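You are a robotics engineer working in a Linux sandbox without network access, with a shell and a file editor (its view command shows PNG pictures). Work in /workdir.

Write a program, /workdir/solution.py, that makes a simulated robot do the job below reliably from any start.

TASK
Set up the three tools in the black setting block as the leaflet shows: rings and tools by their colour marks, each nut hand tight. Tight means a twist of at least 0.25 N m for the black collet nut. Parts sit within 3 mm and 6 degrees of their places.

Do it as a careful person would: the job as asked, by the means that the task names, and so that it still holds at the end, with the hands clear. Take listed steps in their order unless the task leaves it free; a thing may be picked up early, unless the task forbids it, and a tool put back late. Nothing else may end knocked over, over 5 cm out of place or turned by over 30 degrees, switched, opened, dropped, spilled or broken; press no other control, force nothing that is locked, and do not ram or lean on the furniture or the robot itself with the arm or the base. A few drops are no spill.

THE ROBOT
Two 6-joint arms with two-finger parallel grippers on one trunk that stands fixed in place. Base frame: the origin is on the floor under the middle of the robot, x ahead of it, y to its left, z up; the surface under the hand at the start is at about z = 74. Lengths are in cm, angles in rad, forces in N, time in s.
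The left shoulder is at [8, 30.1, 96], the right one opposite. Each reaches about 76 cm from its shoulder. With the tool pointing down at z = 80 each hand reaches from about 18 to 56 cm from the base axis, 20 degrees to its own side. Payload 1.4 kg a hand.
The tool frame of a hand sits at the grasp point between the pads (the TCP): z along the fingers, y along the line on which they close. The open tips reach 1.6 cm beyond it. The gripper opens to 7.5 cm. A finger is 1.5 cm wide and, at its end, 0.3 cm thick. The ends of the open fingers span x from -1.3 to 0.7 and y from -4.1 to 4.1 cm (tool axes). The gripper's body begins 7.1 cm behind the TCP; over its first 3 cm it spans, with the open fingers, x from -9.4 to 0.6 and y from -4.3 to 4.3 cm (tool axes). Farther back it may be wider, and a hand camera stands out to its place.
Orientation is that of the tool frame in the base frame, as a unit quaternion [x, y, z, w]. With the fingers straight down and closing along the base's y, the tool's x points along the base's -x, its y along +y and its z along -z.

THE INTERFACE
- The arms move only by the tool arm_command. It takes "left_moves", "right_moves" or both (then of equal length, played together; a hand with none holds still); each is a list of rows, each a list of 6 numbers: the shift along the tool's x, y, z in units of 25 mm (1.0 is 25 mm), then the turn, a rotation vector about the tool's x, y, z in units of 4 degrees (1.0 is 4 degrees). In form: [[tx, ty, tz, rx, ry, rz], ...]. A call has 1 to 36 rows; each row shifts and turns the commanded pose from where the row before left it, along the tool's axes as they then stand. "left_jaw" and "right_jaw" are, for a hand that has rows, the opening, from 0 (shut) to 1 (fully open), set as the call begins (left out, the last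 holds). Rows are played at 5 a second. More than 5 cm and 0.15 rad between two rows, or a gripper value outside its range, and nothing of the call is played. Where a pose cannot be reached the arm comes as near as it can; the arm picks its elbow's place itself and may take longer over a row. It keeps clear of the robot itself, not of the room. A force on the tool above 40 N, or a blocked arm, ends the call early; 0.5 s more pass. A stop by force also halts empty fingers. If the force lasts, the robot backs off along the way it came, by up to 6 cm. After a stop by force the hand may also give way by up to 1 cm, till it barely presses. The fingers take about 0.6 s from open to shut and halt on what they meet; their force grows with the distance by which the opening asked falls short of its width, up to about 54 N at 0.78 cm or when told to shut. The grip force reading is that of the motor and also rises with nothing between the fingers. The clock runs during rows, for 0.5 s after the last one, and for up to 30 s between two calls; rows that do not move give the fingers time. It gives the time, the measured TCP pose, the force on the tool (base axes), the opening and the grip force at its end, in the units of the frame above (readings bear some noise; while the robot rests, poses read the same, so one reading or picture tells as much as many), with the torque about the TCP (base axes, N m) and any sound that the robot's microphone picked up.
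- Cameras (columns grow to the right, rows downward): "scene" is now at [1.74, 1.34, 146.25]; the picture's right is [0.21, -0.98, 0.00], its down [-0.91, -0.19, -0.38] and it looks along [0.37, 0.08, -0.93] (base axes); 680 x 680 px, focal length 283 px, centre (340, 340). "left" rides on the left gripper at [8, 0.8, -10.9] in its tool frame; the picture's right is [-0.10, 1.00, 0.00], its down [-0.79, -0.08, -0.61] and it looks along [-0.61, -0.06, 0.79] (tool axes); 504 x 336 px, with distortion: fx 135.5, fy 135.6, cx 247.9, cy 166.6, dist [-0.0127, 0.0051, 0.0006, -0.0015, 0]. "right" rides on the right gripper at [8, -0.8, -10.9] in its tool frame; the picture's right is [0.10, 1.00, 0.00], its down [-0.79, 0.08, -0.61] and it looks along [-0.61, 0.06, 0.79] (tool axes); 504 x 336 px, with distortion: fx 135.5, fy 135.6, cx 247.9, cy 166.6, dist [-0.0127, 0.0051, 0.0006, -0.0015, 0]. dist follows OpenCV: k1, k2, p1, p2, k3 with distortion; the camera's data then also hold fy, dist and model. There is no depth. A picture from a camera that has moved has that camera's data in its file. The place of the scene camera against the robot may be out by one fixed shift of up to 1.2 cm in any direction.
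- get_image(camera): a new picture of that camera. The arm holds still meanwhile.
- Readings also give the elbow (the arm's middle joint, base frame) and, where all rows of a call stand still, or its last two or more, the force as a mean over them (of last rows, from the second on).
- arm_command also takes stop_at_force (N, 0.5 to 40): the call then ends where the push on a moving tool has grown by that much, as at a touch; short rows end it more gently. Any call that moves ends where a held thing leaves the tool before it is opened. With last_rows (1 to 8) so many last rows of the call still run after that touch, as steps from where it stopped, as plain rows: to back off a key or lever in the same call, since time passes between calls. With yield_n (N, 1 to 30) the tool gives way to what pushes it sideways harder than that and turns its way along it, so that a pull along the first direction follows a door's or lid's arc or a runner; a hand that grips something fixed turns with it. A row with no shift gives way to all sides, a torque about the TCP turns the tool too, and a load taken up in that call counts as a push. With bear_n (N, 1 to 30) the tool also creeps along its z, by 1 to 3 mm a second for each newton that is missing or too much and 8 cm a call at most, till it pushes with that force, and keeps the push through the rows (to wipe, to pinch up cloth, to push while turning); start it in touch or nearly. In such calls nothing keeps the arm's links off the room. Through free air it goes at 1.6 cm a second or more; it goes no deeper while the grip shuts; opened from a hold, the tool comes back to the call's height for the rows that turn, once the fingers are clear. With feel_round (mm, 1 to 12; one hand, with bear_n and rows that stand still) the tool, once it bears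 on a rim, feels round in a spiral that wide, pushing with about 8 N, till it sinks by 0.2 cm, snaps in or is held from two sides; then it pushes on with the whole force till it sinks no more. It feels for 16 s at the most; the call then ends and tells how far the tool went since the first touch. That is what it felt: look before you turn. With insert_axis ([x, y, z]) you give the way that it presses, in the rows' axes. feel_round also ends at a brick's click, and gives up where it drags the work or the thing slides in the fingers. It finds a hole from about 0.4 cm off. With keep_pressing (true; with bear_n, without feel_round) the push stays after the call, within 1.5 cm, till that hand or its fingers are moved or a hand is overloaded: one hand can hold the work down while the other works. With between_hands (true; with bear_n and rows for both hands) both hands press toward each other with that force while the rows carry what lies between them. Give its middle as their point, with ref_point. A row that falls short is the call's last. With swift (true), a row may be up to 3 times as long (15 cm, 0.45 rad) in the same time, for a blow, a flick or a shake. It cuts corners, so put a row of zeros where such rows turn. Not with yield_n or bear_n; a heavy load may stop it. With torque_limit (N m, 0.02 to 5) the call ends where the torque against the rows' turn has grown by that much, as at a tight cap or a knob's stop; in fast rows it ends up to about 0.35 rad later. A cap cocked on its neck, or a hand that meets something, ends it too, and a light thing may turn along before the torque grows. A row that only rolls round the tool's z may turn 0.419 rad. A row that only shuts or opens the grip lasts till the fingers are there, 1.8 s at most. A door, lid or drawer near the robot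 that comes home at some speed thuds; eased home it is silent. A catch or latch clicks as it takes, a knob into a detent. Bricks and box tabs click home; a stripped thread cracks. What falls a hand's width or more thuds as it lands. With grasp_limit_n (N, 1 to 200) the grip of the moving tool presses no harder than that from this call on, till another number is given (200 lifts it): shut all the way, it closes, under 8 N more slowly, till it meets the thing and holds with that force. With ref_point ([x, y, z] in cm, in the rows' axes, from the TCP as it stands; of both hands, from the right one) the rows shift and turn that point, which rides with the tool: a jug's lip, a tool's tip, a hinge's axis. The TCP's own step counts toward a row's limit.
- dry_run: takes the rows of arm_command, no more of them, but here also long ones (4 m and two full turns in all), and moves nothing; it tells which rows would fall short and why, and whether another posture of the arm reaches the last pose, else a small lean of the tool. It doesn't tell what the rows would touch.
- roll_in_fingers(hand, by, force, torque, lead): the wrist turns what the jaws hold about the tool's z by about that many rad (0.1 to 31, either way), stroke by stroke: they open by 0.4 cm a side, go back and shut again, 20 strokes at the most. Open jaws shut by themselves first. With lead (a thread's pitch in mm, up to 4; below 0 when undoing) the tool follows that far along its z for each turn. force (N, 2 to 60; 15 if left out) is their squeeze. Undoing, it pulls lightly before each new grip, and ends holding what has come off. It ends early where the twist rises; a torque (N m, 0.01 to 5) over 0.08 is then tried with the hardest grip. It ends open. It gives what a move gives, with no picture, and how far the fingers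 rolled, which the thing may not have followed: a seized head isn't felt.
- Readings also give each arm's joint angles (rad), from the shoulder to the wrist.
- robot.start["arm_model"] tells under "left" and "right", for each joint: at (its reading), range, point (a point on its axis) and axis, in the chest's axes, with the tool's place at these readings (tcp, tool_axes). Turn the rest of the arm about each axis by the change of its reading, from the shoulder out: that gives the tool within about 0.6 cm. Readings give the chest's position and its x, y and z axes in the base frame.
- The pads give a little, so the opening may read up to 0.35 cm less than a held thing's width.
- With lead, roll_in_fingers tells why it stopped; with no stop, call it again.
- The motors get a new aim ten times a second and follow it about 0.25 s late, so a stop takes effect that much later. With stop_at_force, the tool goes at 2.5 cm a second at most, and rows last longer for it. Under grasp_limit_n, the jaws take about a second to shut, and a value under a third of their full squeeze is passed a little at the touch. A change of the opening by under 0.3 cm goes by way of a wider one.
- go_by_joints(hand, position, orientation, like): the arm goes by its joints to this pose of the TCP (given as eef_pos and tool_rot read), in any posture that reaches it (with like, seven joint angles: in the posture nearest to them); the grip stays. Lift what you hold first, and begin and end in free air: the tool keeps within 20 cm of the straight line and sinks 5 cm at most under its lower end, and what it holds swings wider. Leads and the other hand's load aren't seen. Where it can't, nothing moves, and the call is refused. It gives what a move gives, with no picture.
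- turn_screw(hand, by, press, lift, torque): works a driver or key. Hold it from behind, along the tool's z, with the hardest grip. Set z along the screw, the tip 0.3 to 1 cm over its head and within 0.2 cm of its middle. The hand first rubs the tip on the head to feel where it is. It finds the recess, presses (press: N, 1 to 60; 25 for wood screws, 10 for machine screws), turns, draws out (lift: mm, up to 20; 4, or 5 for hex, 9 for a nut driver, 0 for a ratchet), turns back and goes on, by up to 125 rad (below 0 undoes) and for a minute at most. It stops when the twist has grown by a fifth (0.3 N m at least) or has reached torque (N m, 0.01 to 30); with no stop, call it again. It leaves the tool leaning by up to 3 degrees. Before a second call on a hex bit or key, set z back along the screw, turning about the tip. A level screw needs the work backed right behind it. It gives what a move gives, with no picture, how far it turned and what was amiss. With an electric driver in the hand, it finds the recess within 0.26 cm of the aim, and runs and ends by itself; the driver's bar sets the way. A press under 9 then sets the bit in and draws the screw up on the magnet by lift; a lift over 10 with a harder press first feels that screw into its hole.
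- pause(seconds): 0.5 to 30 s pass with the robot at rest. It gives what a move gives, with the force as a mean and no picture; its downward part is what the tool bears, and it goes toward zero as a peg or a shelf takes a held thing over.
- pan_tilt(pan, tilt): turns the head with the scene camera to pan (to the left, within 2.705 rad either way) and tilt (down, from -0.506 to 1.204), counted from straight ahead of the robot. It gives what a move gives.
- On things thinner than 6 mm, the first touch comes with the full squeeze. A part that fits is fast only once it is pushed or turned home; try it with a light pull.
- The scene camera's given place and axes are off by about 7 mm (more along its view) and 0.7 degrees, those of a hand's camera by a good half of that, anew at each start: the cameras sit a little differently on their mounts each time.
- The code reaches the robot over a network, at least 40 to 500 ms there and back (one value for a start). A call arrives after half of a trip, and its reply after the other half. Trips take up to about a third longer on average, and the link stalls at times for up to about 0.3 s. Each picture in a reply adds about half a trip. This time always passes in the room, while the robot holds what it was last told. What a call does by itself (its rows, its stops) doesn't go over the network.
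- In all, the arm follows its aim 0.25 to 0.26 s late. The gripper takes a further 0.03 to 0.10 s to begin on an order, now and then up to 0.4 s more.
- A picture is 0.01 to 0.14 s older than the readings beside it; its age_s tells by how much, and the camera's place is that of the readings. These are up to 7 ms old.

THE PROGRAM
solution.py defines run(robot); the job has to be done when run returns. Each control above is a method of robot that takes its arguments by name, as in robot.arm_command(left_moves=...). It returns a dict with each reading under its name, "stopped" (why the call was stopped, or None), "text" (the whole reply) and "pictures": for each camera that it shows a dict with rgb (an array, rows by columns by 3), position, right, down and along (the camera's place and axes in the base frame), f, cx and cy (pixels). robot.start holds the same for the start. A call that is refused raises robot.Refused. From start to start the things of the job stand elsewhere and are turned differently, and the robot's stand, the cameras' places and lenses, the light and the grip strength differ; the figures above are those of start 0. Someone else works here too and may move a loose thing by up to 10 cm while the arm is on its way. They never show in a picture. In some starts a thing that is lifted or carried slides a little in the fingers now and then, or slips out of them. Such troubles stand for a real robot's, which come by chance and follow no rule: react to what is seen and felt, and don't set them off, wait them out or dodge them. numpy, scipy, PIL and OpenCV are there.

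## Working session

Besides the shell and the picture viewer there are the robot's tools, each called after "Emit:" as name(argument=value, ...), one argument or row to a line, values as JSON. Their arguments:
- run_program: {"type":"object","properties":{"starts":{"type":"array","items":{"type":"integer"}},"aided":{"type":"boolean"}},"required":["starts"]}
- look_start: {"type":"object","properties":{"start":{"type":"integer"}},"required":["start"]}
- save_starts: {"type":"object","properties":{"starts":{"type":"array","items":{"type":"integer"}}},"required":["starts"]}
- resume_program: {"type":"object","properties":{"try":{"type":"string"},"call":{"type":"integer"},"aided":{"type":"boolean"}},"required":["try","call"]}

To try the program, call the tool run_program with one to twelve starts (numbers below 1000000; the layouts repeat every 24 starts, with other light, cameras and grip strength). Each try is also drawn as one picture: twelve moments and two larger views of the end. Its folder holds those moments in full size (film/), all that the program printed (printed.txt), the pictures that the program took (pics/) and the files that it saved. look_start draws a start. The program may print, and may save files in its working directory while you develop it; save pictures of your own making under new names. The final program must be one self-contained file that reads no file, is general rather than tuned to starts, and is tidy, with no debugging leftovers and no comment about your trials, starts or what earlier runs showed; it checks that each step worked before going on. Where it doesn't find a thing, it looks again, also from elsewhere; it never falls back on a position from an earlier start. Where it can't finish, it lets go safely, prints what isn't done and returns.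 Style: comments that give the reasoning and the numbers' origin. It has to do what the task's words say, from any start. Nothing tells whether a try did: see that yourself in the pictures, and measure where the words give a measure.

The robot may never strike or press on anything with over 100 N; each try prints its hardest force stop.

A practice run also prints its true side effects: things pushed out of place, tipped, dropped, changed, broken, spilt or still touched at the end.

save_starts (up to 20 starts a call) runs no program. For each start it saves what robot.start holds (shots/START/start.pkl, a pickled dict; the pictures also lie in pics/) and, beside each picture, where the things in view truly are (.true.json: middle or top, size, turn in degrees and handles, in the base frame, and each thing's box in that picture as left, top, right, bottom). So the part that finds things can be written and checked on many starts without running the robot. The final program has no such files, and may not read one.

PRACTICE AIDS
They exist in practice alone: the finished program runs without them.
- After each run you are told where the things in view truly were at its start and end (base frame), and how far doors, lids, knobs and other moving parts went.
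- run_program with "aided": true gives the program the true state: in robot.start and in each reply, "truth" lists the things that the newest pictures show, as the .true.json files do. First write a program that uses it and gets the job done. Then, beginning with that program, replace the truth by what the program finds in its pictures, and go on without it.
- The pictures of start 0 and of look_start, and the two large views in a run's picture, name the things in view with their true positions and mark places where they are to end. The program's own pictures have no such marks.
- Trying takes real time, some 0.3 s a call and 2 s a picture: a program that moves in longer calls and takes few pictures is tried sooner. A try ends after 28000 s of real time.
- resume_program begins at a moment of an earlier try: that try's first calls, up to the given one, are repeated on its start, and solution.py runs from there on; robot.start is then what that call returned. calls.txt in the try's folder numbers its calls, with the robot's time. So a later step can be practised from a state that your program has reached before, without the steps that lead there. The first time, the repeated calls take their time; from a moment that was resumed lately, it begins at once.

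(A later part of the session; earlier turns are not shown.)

Emit:
run_program(
  starts=[120,123,128,131],
  aided=true,
)

```text
start 120: the program ran to its end; ended at 281 s after 130 calls; force stops 0; side effects: none; picture: runs/026_start120/film.png
truly, at the start (base frame, cm): bare collet chuck middle [42.0, 32.3, 78.9], turned -50.0 degrees; red marker ring middle [31.3, 35.5, 74.7], turned -123.0 degrees; spring collet middle [36.8, -23.3, 75.7], turned 47.0 degrees; twist drill middle [55.4, -18.7, 80.2], turned 14.0 degrees; bare collet chuck middle [51.8, 51.2, 78.9], turned 7.0 degrees; yellow marker ring middle [31.7, 27.6, 74.7], turned 179.0 degrees; spring collet middle [38.1, 13.9, 75.7], turned -164.0 degrees; countersink middle [35.5, 21.4, 78.3], turned 43.0 degrees; bare collet chuck middle [40.9, 57.2, 78.9], turned -52.0 degrees; green marker ring middle [50.8, 38.6, 74.7], turned 73.0 degrees; spring collet middle [67.2, -23.4, 75.7], turned -154.0 degrees; edge finder middle [54.1, -13.4, 80.1], turned 14.0 degrees; black collet nut middle [33.1, 5.4, 75.2], turned -90.0 degrees; black collet nut middle [28.8, -1.7, 75.2], turned -47.0 degrees; black collet nut middle [37.1, -8.1, 75.2], turned 96.0 degrees; brass bush middle [33.9, -39.1, 75.0], turned -90.0 degrees
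truly, at the end (base frame, cm): bare collet chuck middle [49.4, 18.9, 79.9], turned -90.0 degrees; red marker ring middle [31.3, 35.5, 74.7], turned -123.0 degrees; spring collet middle [36.8, -23.3, 75.7], turned 47.0 degrees; twist drill middle [55.4, -18.7, 80.2], turned 14.0 degrees; bare collet chuck middle [49.4, 8.9, 79.9], turned -90.0 degrees; yellow marker ring middle [31.7, 27.6, 74.7], turned 179.0 degrees; spring collet middle [38.1, 13.9, 75.7], turned -164.0 degrees; countersink middle [35.5, 21.4, 78.3], turned 43.0 degrees; bare collet chuck middle [49.4, 28.9, 79.9], turned 90.0 degrees; green marker ring middle [50.8, 38.6, 74.7], turned 73.0 degrees; spring collet middle [67.2, -23.4, 75.7], turned -154.0 degrees; edge finder middle [54.1, -13.4, 80.1], turned 14.0 degrees; black collet nut middle [33.1, 5.4, 75.2], turned -90.0 degrees; black collet nut middle [28.8, -1.7, 75.2], turned -47.0 degrees; black collet nut middle [37.1, -8.1, 75.2], turned 96.0 degrees; tool setting leaflet middle [71.4, 19.9, 87.3], turned -92.0 degrees
truly, parts that move: white box inner wall turns from 90 (shut) to 0 (open) degrees: 0 at the start, 0 to 0 on the way, 0 at the end; white box wall top turns from 90 (shut) to 0 (open) degrees: -0 at the start, -0 to -0 on the way, -0 at the end; white box right front ear turns from 90 (shut) to 0 (open) degrees: -0 at the start, -0 to -0 on the way, -0 at the end; white box left front ear turns from 90 (shut) to 0 (open) degrees: -0 at the start, -0 to -0 on the way, -0 at the end
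CRASH

start 123: the program ran to its end; ended at 896 s after 407 calls; force stops 0; side effects: ts chuck2 on the floor; picture: runs/026_start123/film.png
truly, at the start (base frame, cm): bare collet chuck middle [46.1, 25.1, 78.9], turned -158.0 degrees; red marker ring middle [49.3, 15.4, 74.7], turned -140.0 degrees; spring collet middle [40.9, -35.3, 75.7], turned 145.0 degrees; twist drill middle [63.4, -40.4, 80.2], turned 8.0 degrees; bare collet chuck middle [57.6, 27.6, 78.9], turned -137.0 degrees; yellow marker ring middle [39.8, 3.1, 74.7], turned 66.0 degrees; spring collet middle [56.2, -34.0, 75.7], turned -93.0 degrees; countersink middle [49.1, -49.5, 78.3], turned 107.0 degrees; bare collet chuck middle [43.7, -13.4, 78.9], turned 166.0 degrees; green marker ring middle [35.8, 22.3, 74.7], turned 131.0 degrees; spring collet middle [62.8, -22.1, 75.7], turned 143.0 degrees; edge finder middle [62.6, -35.0, 80.1], turned 8.0 degrees; black collet nut middle [35.3, -8.6, 75.2], turned 53.0 degrees; black collet nut middle [34.0, -19.7, 75.2], turned 19.0 degrees; black collet nut middle [41.2, -25.7, 75.2], turned -120.0 degrees; square flange middle [42.9, -55.1, 74.8], turned -95.0 degrees
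truly, at the end (base frame, cm): bare collet chuck middle [54.4, -6.1, 79.9], turned 92.0 degrees; red marker ring middle [49.3, 15.4, 74.7], turned -140.0 degrees; spring collet middle [40.9, -35.3, 75.7], turned 145.0 degrees; twist drill middle [63.4, -40.4, 80.2], turned 8.0 degrees; bare collet chuck middle [54.4, 3.9, 79.9], turned -90.0 degrees; yellow marker ring middle [40.5, -4.3, 74.7], turned 74.0 degrees; spring collet middle [56.2, -34.0, 75.7], turned -93.0 degrees; countersink middle [49.1, -49.5, 78.3], turned 107.0 degrees; green marker ring middle [35.8, 22.3, 74.7], turned 131.0 degrees; spring collet middle [62.8, -22.1, 75.7], turned 143.0 degrees; edge finder middle [62.6, -35.0, 80.1], turned 8.0 degrees; black collet nut middle [35.3, -8.6, 75.2], turned 53.0 degrees; black collet nut middle [34.0, -19.7, 75.2], turned 19.0 degrees; black collet nut middle [41.2, -25.7, 75.2], turned -120.0 degrees; toothed steel jaw middle [38.9, 59.0, 76.2], turned -90.0 degrees; brass bush middle [38.9, -64.1, 75.0], turned -90.0 degrees
truly, parts that move: white box inner wall turns from 90 (shut) to 0 (open) degrees: 0 at the start, 0 to 0 on the way, 0 at the end
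ended

start 128: the program ran to its end; ended at 456 s after 188 calls; force stops 0; side effects: none; picture: runs/026_start128/film.png
truly, at the start (base frame, cm): bare collet chuck middle [66.2, 23.0, 78.9], turned 58.0 degrees; red marker ring middle [49.5, 8.6, 74.7], turned -23.0 degrees; spring collet middle [50.9, -36.8, 75.7], turned -6.0 degrees; twist drill middle [57.4, -44.3, 80.2], turned -8.0 degrees; bare collet chuck middle [34.8, -13.0, 78.9], turned -15.0 degrees; yellow marker ring middle [37.5, -0.5, 74.7], turned 2.0 degrees; spring collet middle [40.4, -39.7, 75.7], turned 19.0 degrees; countersink middle [48.8, -53.6, 78.3], turned -171.0 degrees; bare collet chuck middle [57.5, 33.1, 78.9], turned -170.0 degrees; green marker ring middle [40.4, 19.5, 74.7], turned -92.0 degrees; spring collet middle [51.7, -44.2, 75.7], turned -169.0 degrees; edge finder middle [58.2, -38.8, 80.1], turned -8.0 degrees; black collet nut middle [42.1, -25.4, 75.2], turned -16.0 degrees; black collet nut middle [34.0, -21.8, 75.2], turned 28.0 degrees; black collet nut middle [31.4, -44.5, 75.2], turned -155.0 degrees; square flange middle [37.9, -60.1, 74.8], turned -95.0 degrees
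truly, at the end (base frame, cm): bare collet chuck middle [49.4, -1.1, 79.9], turned 90.0 degrees; red marker ring middle [49.5, 8.6, 74.7], turned -23.0 degrees; spring collet middle [50.9, -36.8, 75.7], turned -6.0 degrees; twist drill middle [57.4, -44.3, 80.2], turned -8.0 degrees; bare collet chuck middle [49.4, -21.1, 79.9], turned 91.0 degrees; yellow marker ring middle [38.4, 1.5, 74.7], turned 10.0 degrees; spring collet middle [40.4, -39.7, 75.7], turned 19.0 degrees; countersink middle [48.8, -53.6, 78.3], turned -171.0 degrees; bare collet chuck middle [49.4, -11.1, 79.9], turned 90.0 degrees; green marker ring middle [40.4, 19.5, 74.7], turned -92.0 degrees; spring collet middle [51.7, -44.2, 75.7], turned -169.0 degrees; edge finder middle [58.2, -38.8, 80.1], turned -8.0 degrees; black collet nut middle [42.1, -25.4, 75.2], turned -16.0 degrees; black collet nut middle [34.0, -21.8, 75.2], turned 28.0 degrees; black collet nut middle [31.4, -44.5, 75.2], turned -155.0 degrees; collet stand middle [45.9, -39.1, 74.8], turned -90.0 degrees
CRASH

start 131: the program ran to its end; ended at 326 s after 153 calls; force stops 0; side effects: none; picture: runs/026_start131/film.png
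truly, at the start (base frame, cm): bare collet chuck middle [57.7, 7.2, 78.9], turned -102.0 degrees; red marker ring middle [34.2, 14.9, 74.7], turned 77.0 degrees; spring collet middle [57.7, -50.1, 75.7], turned -122.0 degrees; twist drill middle [56.7, -29.9, 80.2], turned -11.0 degrees; bare collet chuck middle [44.0, 25.1, 78.9], turned 50.0 degrees; yellow marker ring middle [47.3, 13.8, 74.7], turned -158.0 degrees; spring collet middle [27.8, -18.9, 75.7], turned -54.0 degrees; countersink middle [40.3, -12.4, 78.3], turned -16.0 degrees; bare collet chuck middle [62.7, 20.9, 78.9], turned 42.0 degrees; green marker ring middle [32.2, 26.7, 74.7], turned 9.0 degrees; spring collet middle [39.0, -27.0, 75.7], turned 91.0 degrees; edge finder middle [57.8, -24.5, 80.1], turned -11.0 degrees; black collet nut middle [38.8, -18.8, 75.2], turned -152.0 degrees; black collet nut middle [33.8, -26.6, 75.2], turned 91.0 degrees; black collet nut middle [33.1, -43.6, 75.2], turned -103.0 degrees; collet stand middle [45.9, -34.1, 74.8], turned -90.0 degrees
truly, at the end (base frame, cm): bare collet chuck middle [49.4, -6.1, 79.9], turned -90.0 degrees; red marker ring middle [34.2, 14.9, 74.7], turned 77.0 degrees; spring collet middle [57.7, -50.1, 75.7], turned -122.0 degrees; twist drill middle [56.7, -29.9, 80.2], turned -11.0 degrees; bare collet chuck middle [49.4, 3.9, 79.9], turned 88.0 degrees; yellow marker ring middle [47.3, 13.8, 74.7], turned -158.0 degrees; spring collet middle [27.8, -18.9, 75.7], turned -54.0 degrees; countersink middle [40.3, -12.4, 78.3], turned -16.0 degrees; bare collet chuck middle [49.4, -16.1, 79.9], turned -93.0 degrees; green marker ring middle [32.2, 26.7, 74.7], turned 9.0 degrees; spring collet middle [39.0, -27.0, 75.7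], turned 91.0 degrees; edge finder middle [57.8, -24.5, 80.1], turned -11.0 degrees; black collet nut middle [38.8, -18.8, 75.2], turned -152.0 degrees; black collet nut middle [33.8, -26.6, 75.2], turned 91.0 degrees; black collet nut middle [33.1, -43.6, 75.2], turned -103.0 degrees; tool stand middle [57.8, -24.5, 75.5], turned -101.0 degrees
CRASH
```

```bash
cd /workdir; ls; cat mk.sh; cat brief.sh; cat seg.sh; wc -l src/*.py; ls -d runs/* 2>/dev/null | tail -8; ls -d *026* tries/*026* 2>/dev/null
```

```text
ba.py
brief.sh
crop.py
ed.py
fing.py
kin.py
lib.py
mk.sh
mock.py
mont.py
old
pics
runs
seg.sh
shots
solution.py
src
start0
t.py
t10.py
t11.py
t12.py
t13.py
t14.py
t15.py
t16.py
t17.py
t18.py
t19.py
t2.py
t20.py
t21.py
t22.py
t23.py
t24.py
t25.py
t26.py
t27.py
t28.py
t29.py
t3.py
t30.py
t31.py
t32.py
t33.py
t34.py
t35.py
t36.py
t37.py
t38.py
t39.py
t4.py
t40.py
t41.py
t42.py
t43.py
t44.py
t45.py
t46.py
t47.py
t48.py
t49.py
t5.py
t50.py
t51.py
t52.py
t6.py
t7.py
t8.py
t9.py
tmp
util.py
#!/bin/bash
cd /workdir; cat src/[a-h]_*.py src/dev_log.py src/dev_x.py "$@" > solution.py; python3 -c "import ast;ast.parse(open('solution.py').read())"
#!/bin/bash
# brief.sh run... : the notable lines of a run's log
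for r in "$@"; do echo "== $r"; grep -a "Looking\|Not done\|Withdrawing\|##\|Error\|END\|replan\|NOTE\|lacking \['\|lying \[(" /workdir/runs/$r/out.txt | sed 's/; the commanded pose.*//' | cut -c1-${W:-170} | head -${H:-14}; done
#!/bin/bash
# seg.sh run from to : log lines of these calls
awk -v a=$2 -v b=$3 '($1+0>=a && $1+0<=b)' /workdir/runs/$1/out.txt | sed 's/  */ /g; s/\[ /[/g; s/ \]/]/g' | cut -c1-${W:-170} | head -${H:-60}
   135 src/a_kin.py
   246 src/b_see.py
   207 src/c_arm.py
   281 src/d_parts.py
    19 src/dev_log.py
    84 src/dev_x.py
   219 src/e_bench.py
    30 src/exp1.py
    47 src/exp10.py
    12 src/exp11.py
    23 src/exp12.py
    26 src/exp13.py
    21 src/exp2.py
    25 src/exp3.py
    24 src/exp4.py
    20 src/exp5.py
    31 src/exp6.py
    20 src/exp7.py
    28 src/exp8.py
    21 src/exp9.py
   297 src/f_plan.py
   182 src/g_rig.py
   284 src/h_job.py
  2282 total
runs/025_start100
runs/025_start102
runs/025_start105
runs/025_start98
runs/026_start120
runs/026_start123
runs/026_start128
runs/026_start131
```

```bash
cd /workdir; H=20 ./brief.sh 026_start120 026_start123 026_start128 026_start131; cat src/exp13.py; cat src/dev_log.py
```

```text
== 026_start120
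Looking again: NOTE injected drop of collet chuck
  54   99.3 SURVEY origin [48.8 20.  74. ] lacking [] lying [('collet chuck', array([33.72, 60.18, 76.9 ]))] cpu 28 mem 366
  93  198.6 FETCH collet chuck [33.72 60.18 76.9 ] left lean 50 head 23 cost 4.5 -> [34.  45.8] NOTE toppled skew 0 slant 40 goal up 1.0
 113  246.6   replan op 5.99 
== 026_start123
Looking again: NOTE injected drop of collet chuck
  56   99.1 SURVEY origin [52.4 -5.8 74. ] lacking [] lying [('collet chuck', array([38.03,  1.96, 76.9 ]))] cpu 28 mem 361
 116  226.6 FETCH collet chuck [38.03  1.96 76.9 ] left lean 40 head -1 cost 3.1 -> [34. 11.] NOTE toppled skew 0 slant 50 goal up 1.0
Looking again: stopped in row 9 (right hand): the held thing left the tool
 167  328.5 SURVEY origin [52.4 -5.8 74. ] lacking [] lying [('collet chuck', array([63.23, 53.09, 76.9 ]))] cpu 51 mem 361
Looking again: no chuck in sight and reach for the green place
 188  377.0 SURVEY origin [52.4 -5.8 74. ] lacking ['collet chuck'] lying [] cpu 68 mem 361
Looking again: no chuck in sight and reach for the green place
 209  424.5 SURVEY origin [52.4 -5.8 74. ] lacking ['collet chuck'] lying [] cpu 86 mem 361
Looking again: no chuck in sight and reach for the green place
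 230  473.7 SURVEY origin [52.4 -5.8 74. ] lacking ['collet chuck'] lying [('countersink', array([ 47.04, -33.84,  74.55]))] cpu 102 mem 361
Looking again: no chuck in sight and reach for the green place
 251  520.4 SURVEY origin [52.4 -5.8 74. ] lacking ['collet chuck'] lying [] cpu 119 mem 361
Looking again: no chuck in sight and reach for the green place
 272  568.2 SURVEY origin [52.4 -5.8 74. ] lacking [] lying [('collet chuck', array([ 43.22, -70.9 ,  76.9 ]))] cpu 135 mem 361
Looking again: no chuck in sight and reach for the green place
 293  616.7 SURVEY origin [52.4 -5.8 74. ] lacking [] lying [('collet chuck', array([63.37, 52.71, 76.9 ])), ('countersink', array([ 47.1 , -33.68,  74.55]))] cpu 153 mem
Looking again: no chuck in sight and reach for the green place
 314  666.0 SURVEY origin [52.4 -5.8 74. ] lacking ['collet chuck'] lying [] cpu 170 mem 361
Looking again: no chuck in sight and reach for the green place
== 026_start128
Looking again: NOTE injected drop of collet chuck
  54  110.2 SURVEY origin [ 50.  -11.2  74. ] lacking [] lying [('collet chuck', array([25.29, -4.96, 76.9 ]))] cpu 27 mem 365
Looking again: stopped in row 9 (left hand): the held thing left the tool
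  85  184.4 SURVEY origin [ 50.  -11.2  74. ] lacking [] lying [('collet chuck', array([25.31, -4.93, 76.9 ])), ('collet chuck', array([52.52, 32.58, 76.9 ]))] cpu 41 mem
  85  184.4 FETCH collet chuck [52.52 32.58 76.9 ] left lean 50 head 33 cost 0.5 -> [31.2 22.2] NOTE toppled skew 0 slant 40 goal up 1.0
 150  356.5 FETCH collet chuck [25.31 -4.93 76.9 ] left lean 50 head -125 cost 0.7 -> [31.2 19.8] NOTE toppled skew 0 slant 40 goal up 1.0
 170  416.6   replan op 6.05 
== 026_start131
Looking again: NOTE injected drop of collet chuck
  56  102.2 SURVEY origin [50.  -5.8 74. ] lacking [] lying [('collet chuck', array([34.26, -7.31, 76.9 ]))] cpu 25 mem 350
  96  194.6 FETCH collet chuck [34.26 -7.31 76.9 ] right lean 0 head 51 cost 5.4 -> [ 35.07 -11.12] NOTE toppled skew 0 slant 90 goal up 0.0
 110  231.4 FETCH collet chuck [ 35.07 -11.12  76.9 ] left lean 50 head -68 cost 0.2 -> [42.  22.2] NOTE toppled skew 0 slant 40 goal up 1.0
 135  295.4   replan op 6.01 

# development only: tip over the first carried part of these steps
_TIP=['chuck']; _STOP='ring'
_bring=Job.bring
def _b(job,arm,goal,place):
    p=arm.part
    if p.shape.step in _TIP and not lies(arm.taken[0]) and _rng.random()<(.6 if p.shape.step!='chuck' else 1):
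        _TIP.remove(p.shape.step); pl=Planner(job.bench,job.arms,p); opts=[]
        for T,_ in pl.laid_down():
            U=nudged(pose(p=T[:3,3]*(1,1,0)+(TABLE+1.2+p.shape.radius*.5)*EZ),np.r_[np.cross(EZ,T[:3,2])*.75,0,0,0])
            Gs=spun(U,HEADINGS)@inv(arm.hold); c=strain(arm,Gs,3,pl.space(None),p.shape.opening)
            if c.min()<2: opts.append(Gs[np.argmin(c)])
        if opts:
            G=opts[_rng.integers(len(opts))]; job.travel(arm,raised(G,3)); job.go(arm,G,free=False)
            arm.part=None; arm.force=np.zeros(3); job.bench.parts.remove(p)
            job.play({arm:[arm.wanted]*4},OPEN,free=False)
            raise Trouble('NOTE injected drop of '+p.shape.name)
    return _bring(job,arm,goal,place)
Job.bring=_b
_do=Job.do
class _Done(Exception): pass
def _d(job,step):
    if step==_STOP: raise _Done
    return _do(job,step)
Job.do=_d
_rng=np.random.default_rng()

import pickle as _pk, time as _tm
class Rec:
    """development only: records every call"""
    def __init__(s, robot):
        s._r = robot; s.start = robot.start; s.Refused = robot.Refused; s.n = 0; s.truth = None
        s._f = open('log.pkl', 'wb'); s._put('start', {}, robot.start)
    def _put(s, name, k, r):
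        s.truth = r.get('truth') or s.truth
        r = dict(r); r.pop('text', None) if name in ('get_image',) else None
        r['pictures'] = {c: {a: b for a, b in p.items() if a != 'rgb'} for c, p in r.get('pictures', {}).items()}
        _pk.dump((s.n, name, k, r), s._f); s._f.flush()
    def note(s, **k):
        _pk.dump((s.n, 'note', k, {}), s._f); s._f.flush()
    def __getattr__(s, name):
        def f(**k):
            s.n += 1
            r = getattr(s._r, name)(**k); s._put(name, k, r); return r
        return f
```

```bash
cd /workdir; cat src/f_plan.py
```

```text
# ---------------------------------------------------------------------------------------------
# Choosing grasps and ways

LEANS = np.radians(np.r_[0, 10, 18, 25, 30:66:3])
HEADINGS = np.radians(np.arange(-180, 180, 10))
CARRY_GAP = 2.2                               # cm; the tool strays by about 1 cm on the way


def strain(arm, T, rise, space, opening):
    """A cost for each tool pose, also to be reached from `rise` above. It grows near the joints' ends, with a
    bent wrist and near other things. It is infinite where the pose can't be had or one finger is below the other."""
    level, costs = abs(T[..., 2, 1]) < 0.08, np.full(T.shape[:-2], np.inf)
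    T = T[level]
    q = arm.joints(T)
    room = np.minimum(leeway(q), leeway(arm.joints(raised(T, rise))) + 0.03)
    gap = np.full(room.shape, -9.0)
    gap[room > 0.06] = space.gap(T[room > 0.06], hand_balls(arm.hand, opening))
    cost = (6 * np.maximum(0.35 - room, 0) + 4 * np.maximum(1.4 - gap, 0) ** 2
            + 0.5 * (q[..., 4] - np.pi / 2) ** 2 + 0.1 * q[..., 5] ** 2)
    costs[level] = np.where(gap > -0.4, cost, np.inf)                  # the balls are oversize by that much
    return costs


def spins(shape):
    """The turns about its axis that leave a part the same, in steps of HEADINGS."""
    return (0, len(HEADINGS) // 2) if shape is CHUCK else range(len(HEADINGS))


def rise_over(shape, goal):
    """How high over its goal a part is brought before it is lowered."""
    return max(shape.gates[0] - shape.seat + 1.8, shape.hover) if goal[2, 3] > TABLE + 0.7 else shape.hover


def skewed(shape, T, skew):
    """A lying part's pose once pads that close askew have turned it about its waist."""
    waist = pose(p=shape.lying[2] * EZ)
    return nudged(T @ waist, np.r_[skew * EZ, 0, 0, 0]) @ inv(waist)


class Move:
    """One carry of a part: with which arm and grasp, to which pose, and to which colour's place (None: the bench)."""

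    def __init__(self, cost, part, arm, grasp, goal, place):
        self.cost, self.part, self.arm, self.grasp, self.goal, self.place = cost, part, arm, grasp, goal, place
        self.skew, self.opening, self.widths = 0.0, part.shape.opening, (part.shape.width,) * 2

    def grip(self):
        """The tool's pose at the part."""
        return skewed(self.part.shape, self.part.T, self.skew) @ self.grasp


def cheapest(moves):
    return min(moves, key=lambda move: move.cost)


class Planner:
    """Rates the ways of taking one part from pose to pose, in the room that the other things leave.
    Its tables have an entry for each arm and grasp; the last axis runs round the part in steps of HEADINGS."""

    STOPOVER = 5.0                            # the cost of setting the part down and taking it anew

    def __init__(self, bench, arms, part):
        self.bench, self.arms, self.part, self.shape = bench, arms, part, part.shape
        self.grasps, self.spaces = self.all_grasps(), {}
        self.from_here = self.taking(part.T, part.place)
        for costs, arm in zip(self.from_here, arms):                    # what has failed is tried another way
            for G in arm.failed:
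                costs += 2.0 * (np.abs(part.T @ self.grasps - G)[..., :3, :] < (0.45, 0.45, 0.45, 2.5)).all(axis=(-1, -2))

    def all_grasps(self):
        return self.shape.grasp(HEADINGS, LEANS[:, None])

    def space(self, place):
        if place not in self.spaces:
            self.spaces[place] = self.bench.space([self.part] + (self.bench.stack(place) if place else []))
        return self.spaces[place]

    def table(self, T, space, rise, opening=None):
        """The strain of each arm and grasp, with the part at T."""
        return np.array([strain(arm, T @ self.grasps, rise, space, opening or self.shape.opening) for arm in self.arms])

    def taking(self, T, place):
        """At a lean of some 20 degrees the camera has both the part and the block in view. The more the
        hand leans, the more a heavy part bends the wrist."""
        return self.table(T, self.space(place), self.shape.hover) + (1 + self.shape.weight / 4) * (LEANS[:, None] - 0.35) ** 2

    def putting(self, T, place):
        """The strain at the best of the spins that the goal allows."""
        table = self.table(T, self.space(place), rise_over(self.shape, T))
        return np.min([np.roll(table, k, axis=-1) for k in spins(self.shape)], axis=0)

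    def move(self, costs, goal, place):
        arm, lean, heading = np.unravel_index(np.argmin(costs), costs.shape)
        return Move(costs.min(), self.part, self.arms[arm], self.grasps[lean, heading], goal, place)

    def on_bench(self, poses, radius):
        """These poses (given over the origin), at up to eight free patches of that radius before the block."""
        ahead = GRID[..., 0] - self.bench.origin[0]
        free = self.space(None).away[..., 0] * (ahead > radius - 22) * (ahead < 0)
        for k in range(8):
            at = np.unravel_index(np.argmax(np.minimum(free, radius + 4) - 0.06 * abs(GRID[..., 1])), free.shape)
            if k == 0 or free[at] > radius + 2:
                yield from ((shifted(T, GRID[at]), None) for T in poses)
            free = free * (np.linalg.norm(GRID - GRID[at], axis=-1) > 6)

    def stood_up(self, turns):
        return self.on_bench(pose(about(2, np.radians(turns)), TABLE * EZ), self.shape.radius)

    def laid_down(self):
        return self.on_bench(rests(self.shape, toppled=True), max(self.shape.radius, self.shape.height / 2))

    def ends(self, colour):
        """The poses and places that this planner's grasps can take the part to."""
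        return [(self.bench.seat(self.shape, colour), colour)]

    def stopovers(self):
        """Where the part can wait for another grasp: on the bench, or, a tool, in an empty chuck."""
        if self.shape.step == "tool":
            yield from ((self.bench.seat(self.shape, colour), colour) for colour in COLOURS
                        if any(part.shape is NUT for part in self.bench.stack(colour)[-1:]))
        if not self.shape.slim:
            yield from self.stood_up([0, 60, -60] if self.shape is CHUCK else [0])

    def detour(self, colour):
        """The best move to a stopover on the way to this colour's place."""
        last = np.min([self.putting(*end) for end in self.ends(colour)], axis=0)
        moves = [self.move(last + np.inf, None, None)]
        for T, place in self.stopovers():
            costs = self.from_here + self.putting(T, place) + self.STOPOVER
            if place != colour and costs.min() < cheapest(moves).cost:
                moves.append(self.move(costs + (self.taking(T, place) + last).min(), T, place))
        return cheapest(moves)

    def toward(self, colour):
        """The next move toward this colour's place."""
        direct = cheapest(self.move(self.from_here + self.putting(*end), *end) for end in self.ends(colour))
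        return direct if direct.cost < self.STOPOVER + 1 else cheapest([direct, self.detour(colour)])

    def walled_in(self):
        """Whether the chucks, once set up, will be in the way of taking this part."""
        now, later = (self.table(self.part.T, self.bench.space([self.part], built), self.shape.hover) for built in (False, True))
        return later.min() > now.min() + 3


class Righter(Planner):
    """For a part that lies on its side. It is taken across its waist and stood up by turning the hand; where
    the wrist can't turn that way, it is first laid down another way round. The pads may close askew and
    turn it as they do."""

    SLANTS = np.radians(np.tile(np.arange(40, 141, 10), 2))             # of the fingers against the part's axis
    SKEWS = np.radians([0, 15, -15, 30, -30, 45, -45])

    def __init__(self, bench, arms, part):
        super().__init__(bench, arms, part)
        self.here = self.askew(part.T)

    def all_grasps(self):
        either_way = about(2, np.repeat((0, np.pi), len(self.SLANTS) // 2))     # the camera toward its foot or its head
        return pose(about(2, HEADINGS)) @ self.shape.side_grasp(attitude(0.0, self.SLANTS) @ either_way)[:, None]

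    def span(self, skew):
        """The opening at which the fingers, 1.8 cm wide there, just pass the part."""
        return 2 * self.shape.radius / np.cos(skew) + 1.8 * np.tan(abs(skew))

    def askew(self, T):
        return np.array([self.table(skewed(self.shape, T, skew), self.space(None), self.shape.hover, min(self.span(skew) + 1.6, OPEN))
                         + 3 * skew ** 2 for skew in self.SKEWS if self.span(skew) < OPEN - 1.1])

    def taking(self, T, place):
        return self.askew(T).min(axis=0)

    def putting(self, T, place):
        steep = np.where(self.SLANTS < 1.6, 4 * np.maximum(self.SLANTS - 1.05, 0) ** 2, np.inf)
        return super().putting(T, place) + (0 if lies(T) else steep[:, None])

    def move(self, costs, goal, place):
        move, shape = super().move(costs, goal, place), self.shape
        move.skew = self.SKEWS[np.argmin(self.here.reshape(len(self.here), -1)[:, np.argmin(costs)])]
        move.opening, move.widths = min(self.span(move.skew) + 1.6, OPEN), (2 * min(shape.radius, shape.flats), 2 * shape.radius)
        return move

    def ends(self, colour):
        """A chuck is stood on the bench first: the fingers would meet the lugs, and its flats have yet to be seen."""
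        return list(self.stood_up(np.arange(-90, 90, 30))) if self.shape is CHUCK else super().ends(colour)

    def stopovers(self):
        return self.laid_down()


class Tipper(Planner):
    """For a part that stands on its head: it is taken like a standing one, and laid on its side."""

    def all_grasps(self):
        return pose(about(1, np.pi), self.shape.height * EZ) @ super().all_grasps()

    def ends(self, colour):
        return list(self.laid_down())

    def stopovers(self):
        return ()


def planner_for(bench, arms, part):
    return (Righter if lies(part.T) else Planner if part.T[2, 2] > 0 else Tipper)(bench, arms, part)


def next_move(bench, arms, step):
    """The move to make next in this step of the leaflet, or None when the step is done."""
    todo = [colour for colour in COLOURS if not bench.has(step, colour)]
    if not todo:
        return None
    empty = [colour for colour in COLOURS if not bench.stack(colour)]
    if empty:                                 # what stands behind the block is fetched while it still can be
        for part in sorted(bench.parts, key=lambda part: part.shape is CHUCK):
            planner = planner_for(bench, arms, part) if not part.place and part.T[0, 3] > bench.origin[0] else None
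            if planner and planner.walled_in():
                move = cheapest(map(planner.toward, empty)) if part.shape is CHUCK else planner.detour(part.shape.colour or "yellow")
                if np.isfinite(move.cost):
                    return move
    planners = [planner_for(bench, arms, part) for part in bench.parts if part.shape.step == step and not part.done]
    moves = {(i, j): planner.toward(colour) for i, planner in enumerate(planners)
             for j, colour in enumerate(todo)
             if planner.shape.colour in (None, colour) and all(part.done or part is planner.part for part in bench.stack(colour))}
    costs = np.full((len(planners), len(todo)), 999.0)
    for pair, move in moves.items():
        costs[pair] = min(move.cost, 99)
    shared_out = [moves[pair] for pair in zip(*linear_sum_assignment(costs)) if costs[pair] < 99]
    if not shared_out:
        raise Trouble("no %s in sight and reach for the %s place" % (step, todo[0]))
    # A tool that has to wait in another's chuck goes first, and on from there at once.
    return min(shared_out, key=lambda move: move.cost - 50 * any(
        place not in (None, move.part.shape.colour or place) for place in (move.place, move.part.place)))


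def paced(arm, vias):
    """Rows of readings through the vias: at most 3.2 cm and 0.1 rad a row, with corners and ends rounded off."""
    rows = [vias[0]] * 5
    for a, b in zip(vias, vias[1:]):
        T = arm.roughly(np.linspace(a, b, 9))
        way = np.linalg.norm(np.diff(T[:, :3, 3], axis=0), axis=1).max()
        turn = np.linalg.norm(rotvec(T[1:, :3, :3] @ T[:-1, :3, :3].swapaxes(1, 2)), axis=1).max()
        rows += list(np.linspace(a, b, int(np.ceil(max(8 * way / 3.2, 8 * turn / 0.1, np.abs(b - a).max() / 0.13))) + 1)[1:])
    rows = np.array(rows + [vias[-1]] * 4)
    return sum(weight * rows[k:len(rows) - 4 + k] for k, weight in enumerate((0.1, 0.25, 0.3, 0.25, 0.1)))[1:]


def drawn_in(arm, T, inward=0.0, room=0.1):
    """The posture for a pose that is drawn toward the shoulder by `inward`, or further till it leaves the
    joints that much room. None where that can't be had."""
    toward = (SHOULDER[arm.hand] - T[:3, 3]) * (1, 1, 0)
    options = arm.joints(shifted(T, np.outer(inward + np.arange(0, 14, 1.0), toward / np.linalg.norm(toward))))
    good = leeway(options) > room
    return options[np.argmax(good)] if good.any() else None


def lifted(arm, q, height, inward):
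    """The posture with the tool brought up to this height and drawn in; q itself where that can't be had."""
    T = arm.roughly(q)
    higher = drawn_in(arm, raised(T, max(height - T[2, 3], 0)), inward, min(0.1, leeway(q) - 0.01))
    return q if higher is None else higher


def find_way(arm, goal, space, balls):
    """The lowest way from the arm's posture to the goal posture that keeps clear. Near its ends, where things
    may be closer anyway, the clearance only has to grow."""
    start, best = arm.wanted, (-np.inf, None)
    lowest = min(arm.roughly(start)[2, 3], arm.roughly(goal)[2, 3])
    for inward in (0, 7, 15):
        for height in np.arange(lowest, max(112, lowest + 1), 2.5):
            rows = paced(arm, [start, lifted(arm, start, height, inward), lifted(arm, goal, height, inward), goal])
            ends = np.vstack([start, rows])
            T = arm.roughly(np.linspace(ends[:-1], ends[1:], 3, axis=1).reshape(-1, 6))
            gap, P = space.gap(T, balls), T[:, :3, 3]
            wanted = np.minimum(CARRY_GAP, np.minimum(*(gap[k] - 0.4 + 0.25 * np.linalg.norm(P - P[k], axis=1) for k in (0, -1))))
            if (gap >= wanted).all():
                return rows
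            best = max(best, ((gap - wanted).min(), rows), key=lambda way: way[0])
    if best[0] < -1.0:
        raise Trouble("no clear way for the %s arm" % arm.hand)
    return best[1]


def best_stroke(arms, foot, space, leans):
    """The arm, the lean, and the first and last heading with which a nut can be turned furthest at a time."""
    strokes = []
    for arm in arms:
        grips = shifted(NUT.grasp(HEADINGS, leans[:, None]), foot)
        for lean, costs in zip(leans, strain(arm, grips, 0.5, space, NUT.opening)):
            for k in range(len(HEADINGS)):
                n = int(np.cumprod(costs[k:k + 19] < 2.6).sum())
                if n > 3:
                    strokes.append((n - 2 * costs[k:k + n].mean(), arm, lean, HEADINGS[k + n - 1], HEADINGS[k]))
    if not strokes:
        raise Trouble("no arm can turn the nut")
    return max(strokes, key=lambda stroke: stroke[0])[1:]
```

```bash
cd /workdir; cat src/h_job.py
```

```text
# ---------------------------------------------------------------------------------------------
# The job

THREAD = np.radians(1460)                     # a nut runs down 0.6 cm in this turn, after dropping 0.2 cm onto its thread
# The torque reading holds up to 0.15 N m of the joints' friction, so this leaves 0.4 for the 0.25 asked.
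TIGHT = 0.55
ATTEMPTS = 14                                 # each slip or surprise costs one
# Parts find their way in from 0.3 cm off. One that catches is tried again by that much ahead or aside, and
# further along the view, which is the least sure way.
PECKS = ((0, 0), (0.3, 0), (-0.3, 0), (0, 0.3), (0, -0.3), (0.6, 0), (-0.6, 0))


class Job(Rig):
    def see_again(self, arm, part):
        """Fit a part anew from over it; where that is unsure, as behind the block, also from 7 cm higher."""
        fits, over = [settled(part.shape, part.T, [self.look(arm)], 0.35)], arm.wanted
        if fits[0][1] < 1:
            self.play({arm: paced(arm, [over, lifted(arm, over, arm.true()[2, 3] + 7, 0)])})
            fits.append(settled(part.shape, part.T, [self.look(arm)], 0.35))
            self.play({arm: paced(arm, [arm.wanted, over])})
        T, score = max(fits, key=lambda fit: fit[1])
        if score < (1.0 if part.shape is CHUCK else 0.7):               # a chuck's evidence is faint anyway
            raise Trouble("the %s isn't where it was seen" % part.shape.name)
        return T

    def fetch(self, move):
        """Take the part. Returns False where it stands a little otherwise than planned for."""
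        arm, part, shape = move.arm, move.part, move.part.shape
        arm.failed.append(move.grip())        # till it has worked
        self.travel(arm, raised(move.grip(), shape.hover), move.opening)
        self.creep(arm, raised(move.grip(), shape.hover))
        if part.place and shape is not CHUCK:
            self.look(arm)
        else:
            before, part.T = part.T, self.see_again(arm, part)
            d = difference(part.T, before)
            if np.linalg.norm(d[3:]) > 1.0 or np.linalg.norm(d[:3]) > 0.25:
                arm.failed.pop()
                return False
        G = move.grip()
        self.go(arm, raised(G, shape.hover - 0.7), G)
        short = np.linalg.norm(difference(G, arm.true())[3:])
        if short > 1.3:                       # friction leaves it 0.6 cm short at most
            raise Trouble("the fingers have come down on something by the %s" % shape.name)
        if short > 0.25:
            self.creep(arm, G, 0.2)
        self.wait(arm, 8, jaw=0, grasp_limit_n=shape.squeeze)
        arm.widths = move.widths
        if not arm.holds(0.45):
            self.bench.parts.remove(part)
            raise Trouble("the fingers missed the %s" % shape.name)
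        arm.failed.pop()
        if shape is COLLET and part.T[2, 2] > 0.7 and not part.place and arm.opening < 2.2:
            part.T = moved(shape, part.T, np.r_[np.pi * EY, 0, 0, 0])   # its head reads 2.3 to 2.4 cm: this is its foot
            self.let_go(arm, shape)
            return False
        part.T = skewed(shape, part.T, move.skew)
        arm.part, arm.hold, arm.taken = part, centred(inv(arm.true()) @ part.T), (part.T, part.place, arm.true())
        arm.force, part.place, part.home = shape.weight * EZ, None, False
        self.lift(arm, raised(G, rise_over(shape, part.T)))
        return True

    def check_hold(self, arm):
        if not arm.holds(0.6):
            raise Trouble("the %s has slipped from the fingers" % arm.part.shape.name)

    def bring(self, arm, goal, place):
        """Carry the part to over its goal, and see there how it lies in the fingers. Returns the goal, turned
        about its axis to where the arm has the least strain."""
        shape, rise = arm.part.shape, rise_over(arm.part.shape, goal)
        goals = spun(goal, HEADINGS[list(spins(shape))])
        space = self.bench.space([arm.part] + (self.bench.stack(place) if place else []))
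        for _ in range(3):
            self.check_hold(arm)
            costs = strain(arm, goals @ inv(arm.hold), rise, space, shape.opening)
            if np.isinf(costs.min()):
                raise Trouble("the %s can't be put down as it is held" % shape.name)
            goal, before = goals[np.argmin(costs)], arm.hold
            self.travel(arm, raised(goal @ inv(arm.hold), rise))
            self.creep(arm, raised(goal @ inv(arm.hold), rise))
            self.check_hold(arm)
            shot = self.look(arm)
            arm.hold = in_hand(shape, arm.true(), arm.hold, shot)[0]
            if np.linalg.norm(difference(arm.hold, before)[:3]) < 0.1:
                break
        return goal

    def sink(self, arm, aim, height):
        """Lower the part to this height over the aim, and tell how high it has stayed. The soft arm trails by
        up to 0.4 cm, and presses only 8 N for each cm."""
        self.go(arm, raised(aim @ inv(arm.hold), height), step=0.6, free=False)
        self.check_hold(arm)
        return (arm.true() @ arm.hold)[2, 3] - aim[2, 3]

    def enter(self, arm, aim, gate):
        """Get the part past a height at which it may catch. Where it does, it is lifted and tried a little
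        aside. Returns the aim that has worked, or None."""
        across = arm.true()[:3, 1] * (1, 1, 0)
        for ahead, aside in PECKS:
            entry = shifted(aim, ahead * np.cross(across, EZ) + aside * across)
            self.lift(arm, raised(entry @ inv(arm.hold), gate + 0.7))
            self.creep(arm, raised(entry @ inv(arm.hold), gate + 0.5), 0.12)
            if self.sink(arm, entry, gate - 1.0) < gate - 0.55:
                return entry
        return None

    def lower(self, arm, goal, place):
        """Lower the part gate by gate, and tell whether it can be let go. Past the first gate it can't
        stray any more, and often finds its way home better without the fingers."""
        shape, aim = arm.part.shape, goal
        into_stand = [2.5] if shape.slim and not lies(goal) else []
        for k, gate in enumerate([gate - shape.seat for gate in shape.gates] if place else into_stand):
            aim = self.enter(arm, aim, gate)
            if aim is None and k == 0:
                self.lift(arm, raised(goal @ inv(arm.hold), rise_over(shape, goal)))
            if aim is None:
                return k > 0
        # The fingertips would reach the chuck's nose before a collet is home; it drops the last 0.5 cm.
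        end = 0.5 if place and shape is COLLET else -0.1
        twists = (0, 0.1, -0.1, 0.2, -0.2, 0.3, -0.3) if place and shape is CHUCK else (0,)      # till its flats pass the lugs
        for twist, urge in [(0, 0)] + [(twist, 0.4) for twist in twists]:
            if self.sink(arm, spun(aim, twist), end - urge) < end + 0.45:
                break
        return True

    def let_go(self, arm, shape):
        """Hand the weight over, let the arm's springs relax so that it doesn't jump, open, and rise."""
        arm.force = np.zeros(3)
        self.go(arm, arm.true(), free=False)
        self.wait(arm, 3, jaw=arm.widths[1] + 2)
        arm.part = None
        self.go(arm, raised(arm.true(), shape.hover))

    def inspect(self, part, shot):
        """See that a part is in its place, and how high. One that isn't there has to be found anew."""
        seat = self.bench.seat(part.shape, part.place)
        height, score = standing(part.shape, seat, [shot])
        if score < 0.6 * part.shape.sure:     # the part underneath hides some of its outline
            self.bench.parts.remove(part)
            raise Trouble("the %s isn't in the %s place" % (part.shape.name, part.place))
        part.sit(part.place, seat, height)

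    def put(self, arm, goal, place):
        part = arm.part
        if not any(self.lower(arm, self.bring(arm, goal, place), place) for _ in range(2)):
            raise Trouble("the %s doesn't go home" % part.shape.name)
        part.T, part.place = goal, place
        self.let_go(arm, part.shape)
        if place:
            self.inspect(part, self.look(arm))

    def tighten(self, nut):
        """Run the nut down stroke by stroke, the hand circling it, then twist it tight."""
        stack = self.bench.stack(nut.place)
        # Round a tool, the gripper's body clears the tip from a lean of 40 degrees on.
        leans = LEANS[(LEANS > 0.7) | (stack[-1] is nut)]
        arm, lean, first, last = best_stroke(self.arms, nut.T[:3, 3], self.bench.space(stack), leans[leans < 1.0])

        def grip(heading):
            sunk = 0.2 + 0.6 * min(nut.turned / THREAD, 1.0)
            return shifted(NUT.grasp(heading, lean), self.bench.seat(NUT, nut.place)[:3, 3] - sunk * EZ)

        def circle(start, end, pause, **options):
            headings = np.linspace(start, end, int(abs(end - start) / 0.125) + 2)[1:]
            self.play({arm: [arm.wanted] * pause + arm.route([grip(h) for h in headings] + [grip(end)])}, **options)

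        def heading_now():
            return np.arctan2(-arm.true()[0, 1], arm.true()[1, 1])

        def torque():
            return self.reply[arm.hand + "_ft_torque"][2]

        back, start = pose(p=-5 * EZ), (first + last) / 2 + 0.25
        self.travel(arm, grip(start) @ back, NUT.opening)
        self.look(arm)
        self.go(arm, grip(start))
        snug, nut.tight = nut.turned > THREAD, False
        while not nut.tight and nut.turned < 2 * THREAD:
            # To run it down, 0.6 cm short of the nut's width gives some 40 N, which slips before harm is done.
            self.wait(arm, 4, jaw=0 if snug else NUT.width - 0.6, grasp_limit_n=200)
            if abs(arm.opening - NUT.width) > 0.45:
                raise Trouble("the fingers missed the nut")
            if snug:
                for heading in start - 0.05 * np.arange(1, 15):         # the torque grows by 0.13 N m a step
                    self.play({arm: arm.route([grip(heading)] * 2)}, free=False)
                    nut.tight = torque() > TIGHT
                    if nut.tight:
                        break
            else:
                arm.force = (-1.0 if nut.turned else -3.0) * EZ         # a light push makes the thread catch
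                circle(start, last, 0, free=False, torque_limit=0.25)
            snug, arm.force = not snug and (self.reply["stopped"] or torque() > 0.22), np.zeros(3)
            nut.turned += start - heading_now()
            if snug or nut.tight:
                self.go(arm, nudged(arm.true(), np.r_[0.07 * EZ, 0, 0, 0]), free=False)     # unwind before opening
            start = (first + last) / 2 + 0.25 if snug or nut.tight else first
            circle(heading_now(), start, 3, jaw=NUT.opening)
        self.go(arm, grip(start) @ back)
        self.regain()
        nut.tight = nut.tight and nut.turned > 0.85 * THREAD            # any sooner, it has only jammed
        if not nut.tight:
            raise Trouble("the %s nut doesn't get tight" % nut.place)
        nut.T = raised(self.bench.seat(NUT, nut.place), -0.8)
        if stack[-1] is not nut:
            self.inspect(stack[-1], self.look(arm))

    def put_back(self, arm):
        """Return the part to where it was taken from. If need be, the hand just goes back to where it took it."""
        part, (T, place, G) = arm.part, arm.taken
        try:
            self.put(arm, T, place)
        except Trouble:
            if arm.part and arm.opening > 0.3:
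                self.travel(arm, raised(G, rise_over(part.shape, T)))
                self.go(arm, G, step=0.6, free=False)
                self.let_go(arm, part.shape)

    def withdraw(self):
        """Empty the hands, and park them."""
        for arm in self.arms:
            if arm.part and arm.opening > 0.3:
                self.put_back(arm)
            if arm.part or arm.opening < OPEN - 0.5:
                lost, arm.part, arm.force = arm.part, None, np.zeros(3)
                self.bench.parts = [part for part in self.bench.parts if part is not lost]
                self.wait(arm, 3, jaw=arm.opening + 2)
            if arm.true()[2, 3] < TABLE + 15:   # a part that has slipped may stand or lie anywhere near
                self.play({arm: paced(arm, [arm.wanted, lifted(arm, arm.wanted, TABLE + 16, 0)])})
            self.park(arm)

    def do(self, step):
        """One step of the leaflet, for all three places."""
        for _ in range(12):
            for nut in self.bench.parts:
                if nut.shape is NUT and nut.done and not nut.tight:
                    self.tighten(nut)
            move = next_move(self.bench, self.arms, step)
            if move is None:
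                return
            if self.fetch(move):
                self.put(move.arm, move.goal, move.place)
        raise Trouble("the %ss don't get to their places" % step)

    def work(self, attempt):
        """Look at how things stand, and do whatever of the leaflet is left."""
        if self.bench:
            self.withdraw()
        else:
            self.begin()
        self.survey(attempt)
        for step in STEPS:
            self.do(step)
        for nut in self.bench.parts:          # a collet chuck is tightened with the tool in: make sure of each
            if nut.shape is NUT:
                self.tighten(nut)

    def undone(self):
        """What is left to do, in words."""
        if not self.bench:
            return ["everything"]
        return (["the %s of the %s place" % (step, colour) for colour in COLOURS for step in STEPS
                 if not self.bench.has(step, colour)]
                + ["tightening the %s nut" % nut.place for nut in self.bench.parts
                   if nut.shape is NUT and nut.done and not nut.tight])


def run(robot):
    job = Job(robot)
    for attempt in range(ATTEMPTS):
        try:
            job.work(attempt)
            if not job.undone():
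                break
        except Trouble as trouble:
            print("Looking again:", trouble)
    for _ in range(3):
        try:
            job.withdraw()
            break
        except Trouble as trouble:
            print("Withdrawing again:", trouble)
    print("Not done: " + ", ".join(job.undone()) if job.undone() else "All three tools are set up.")
```

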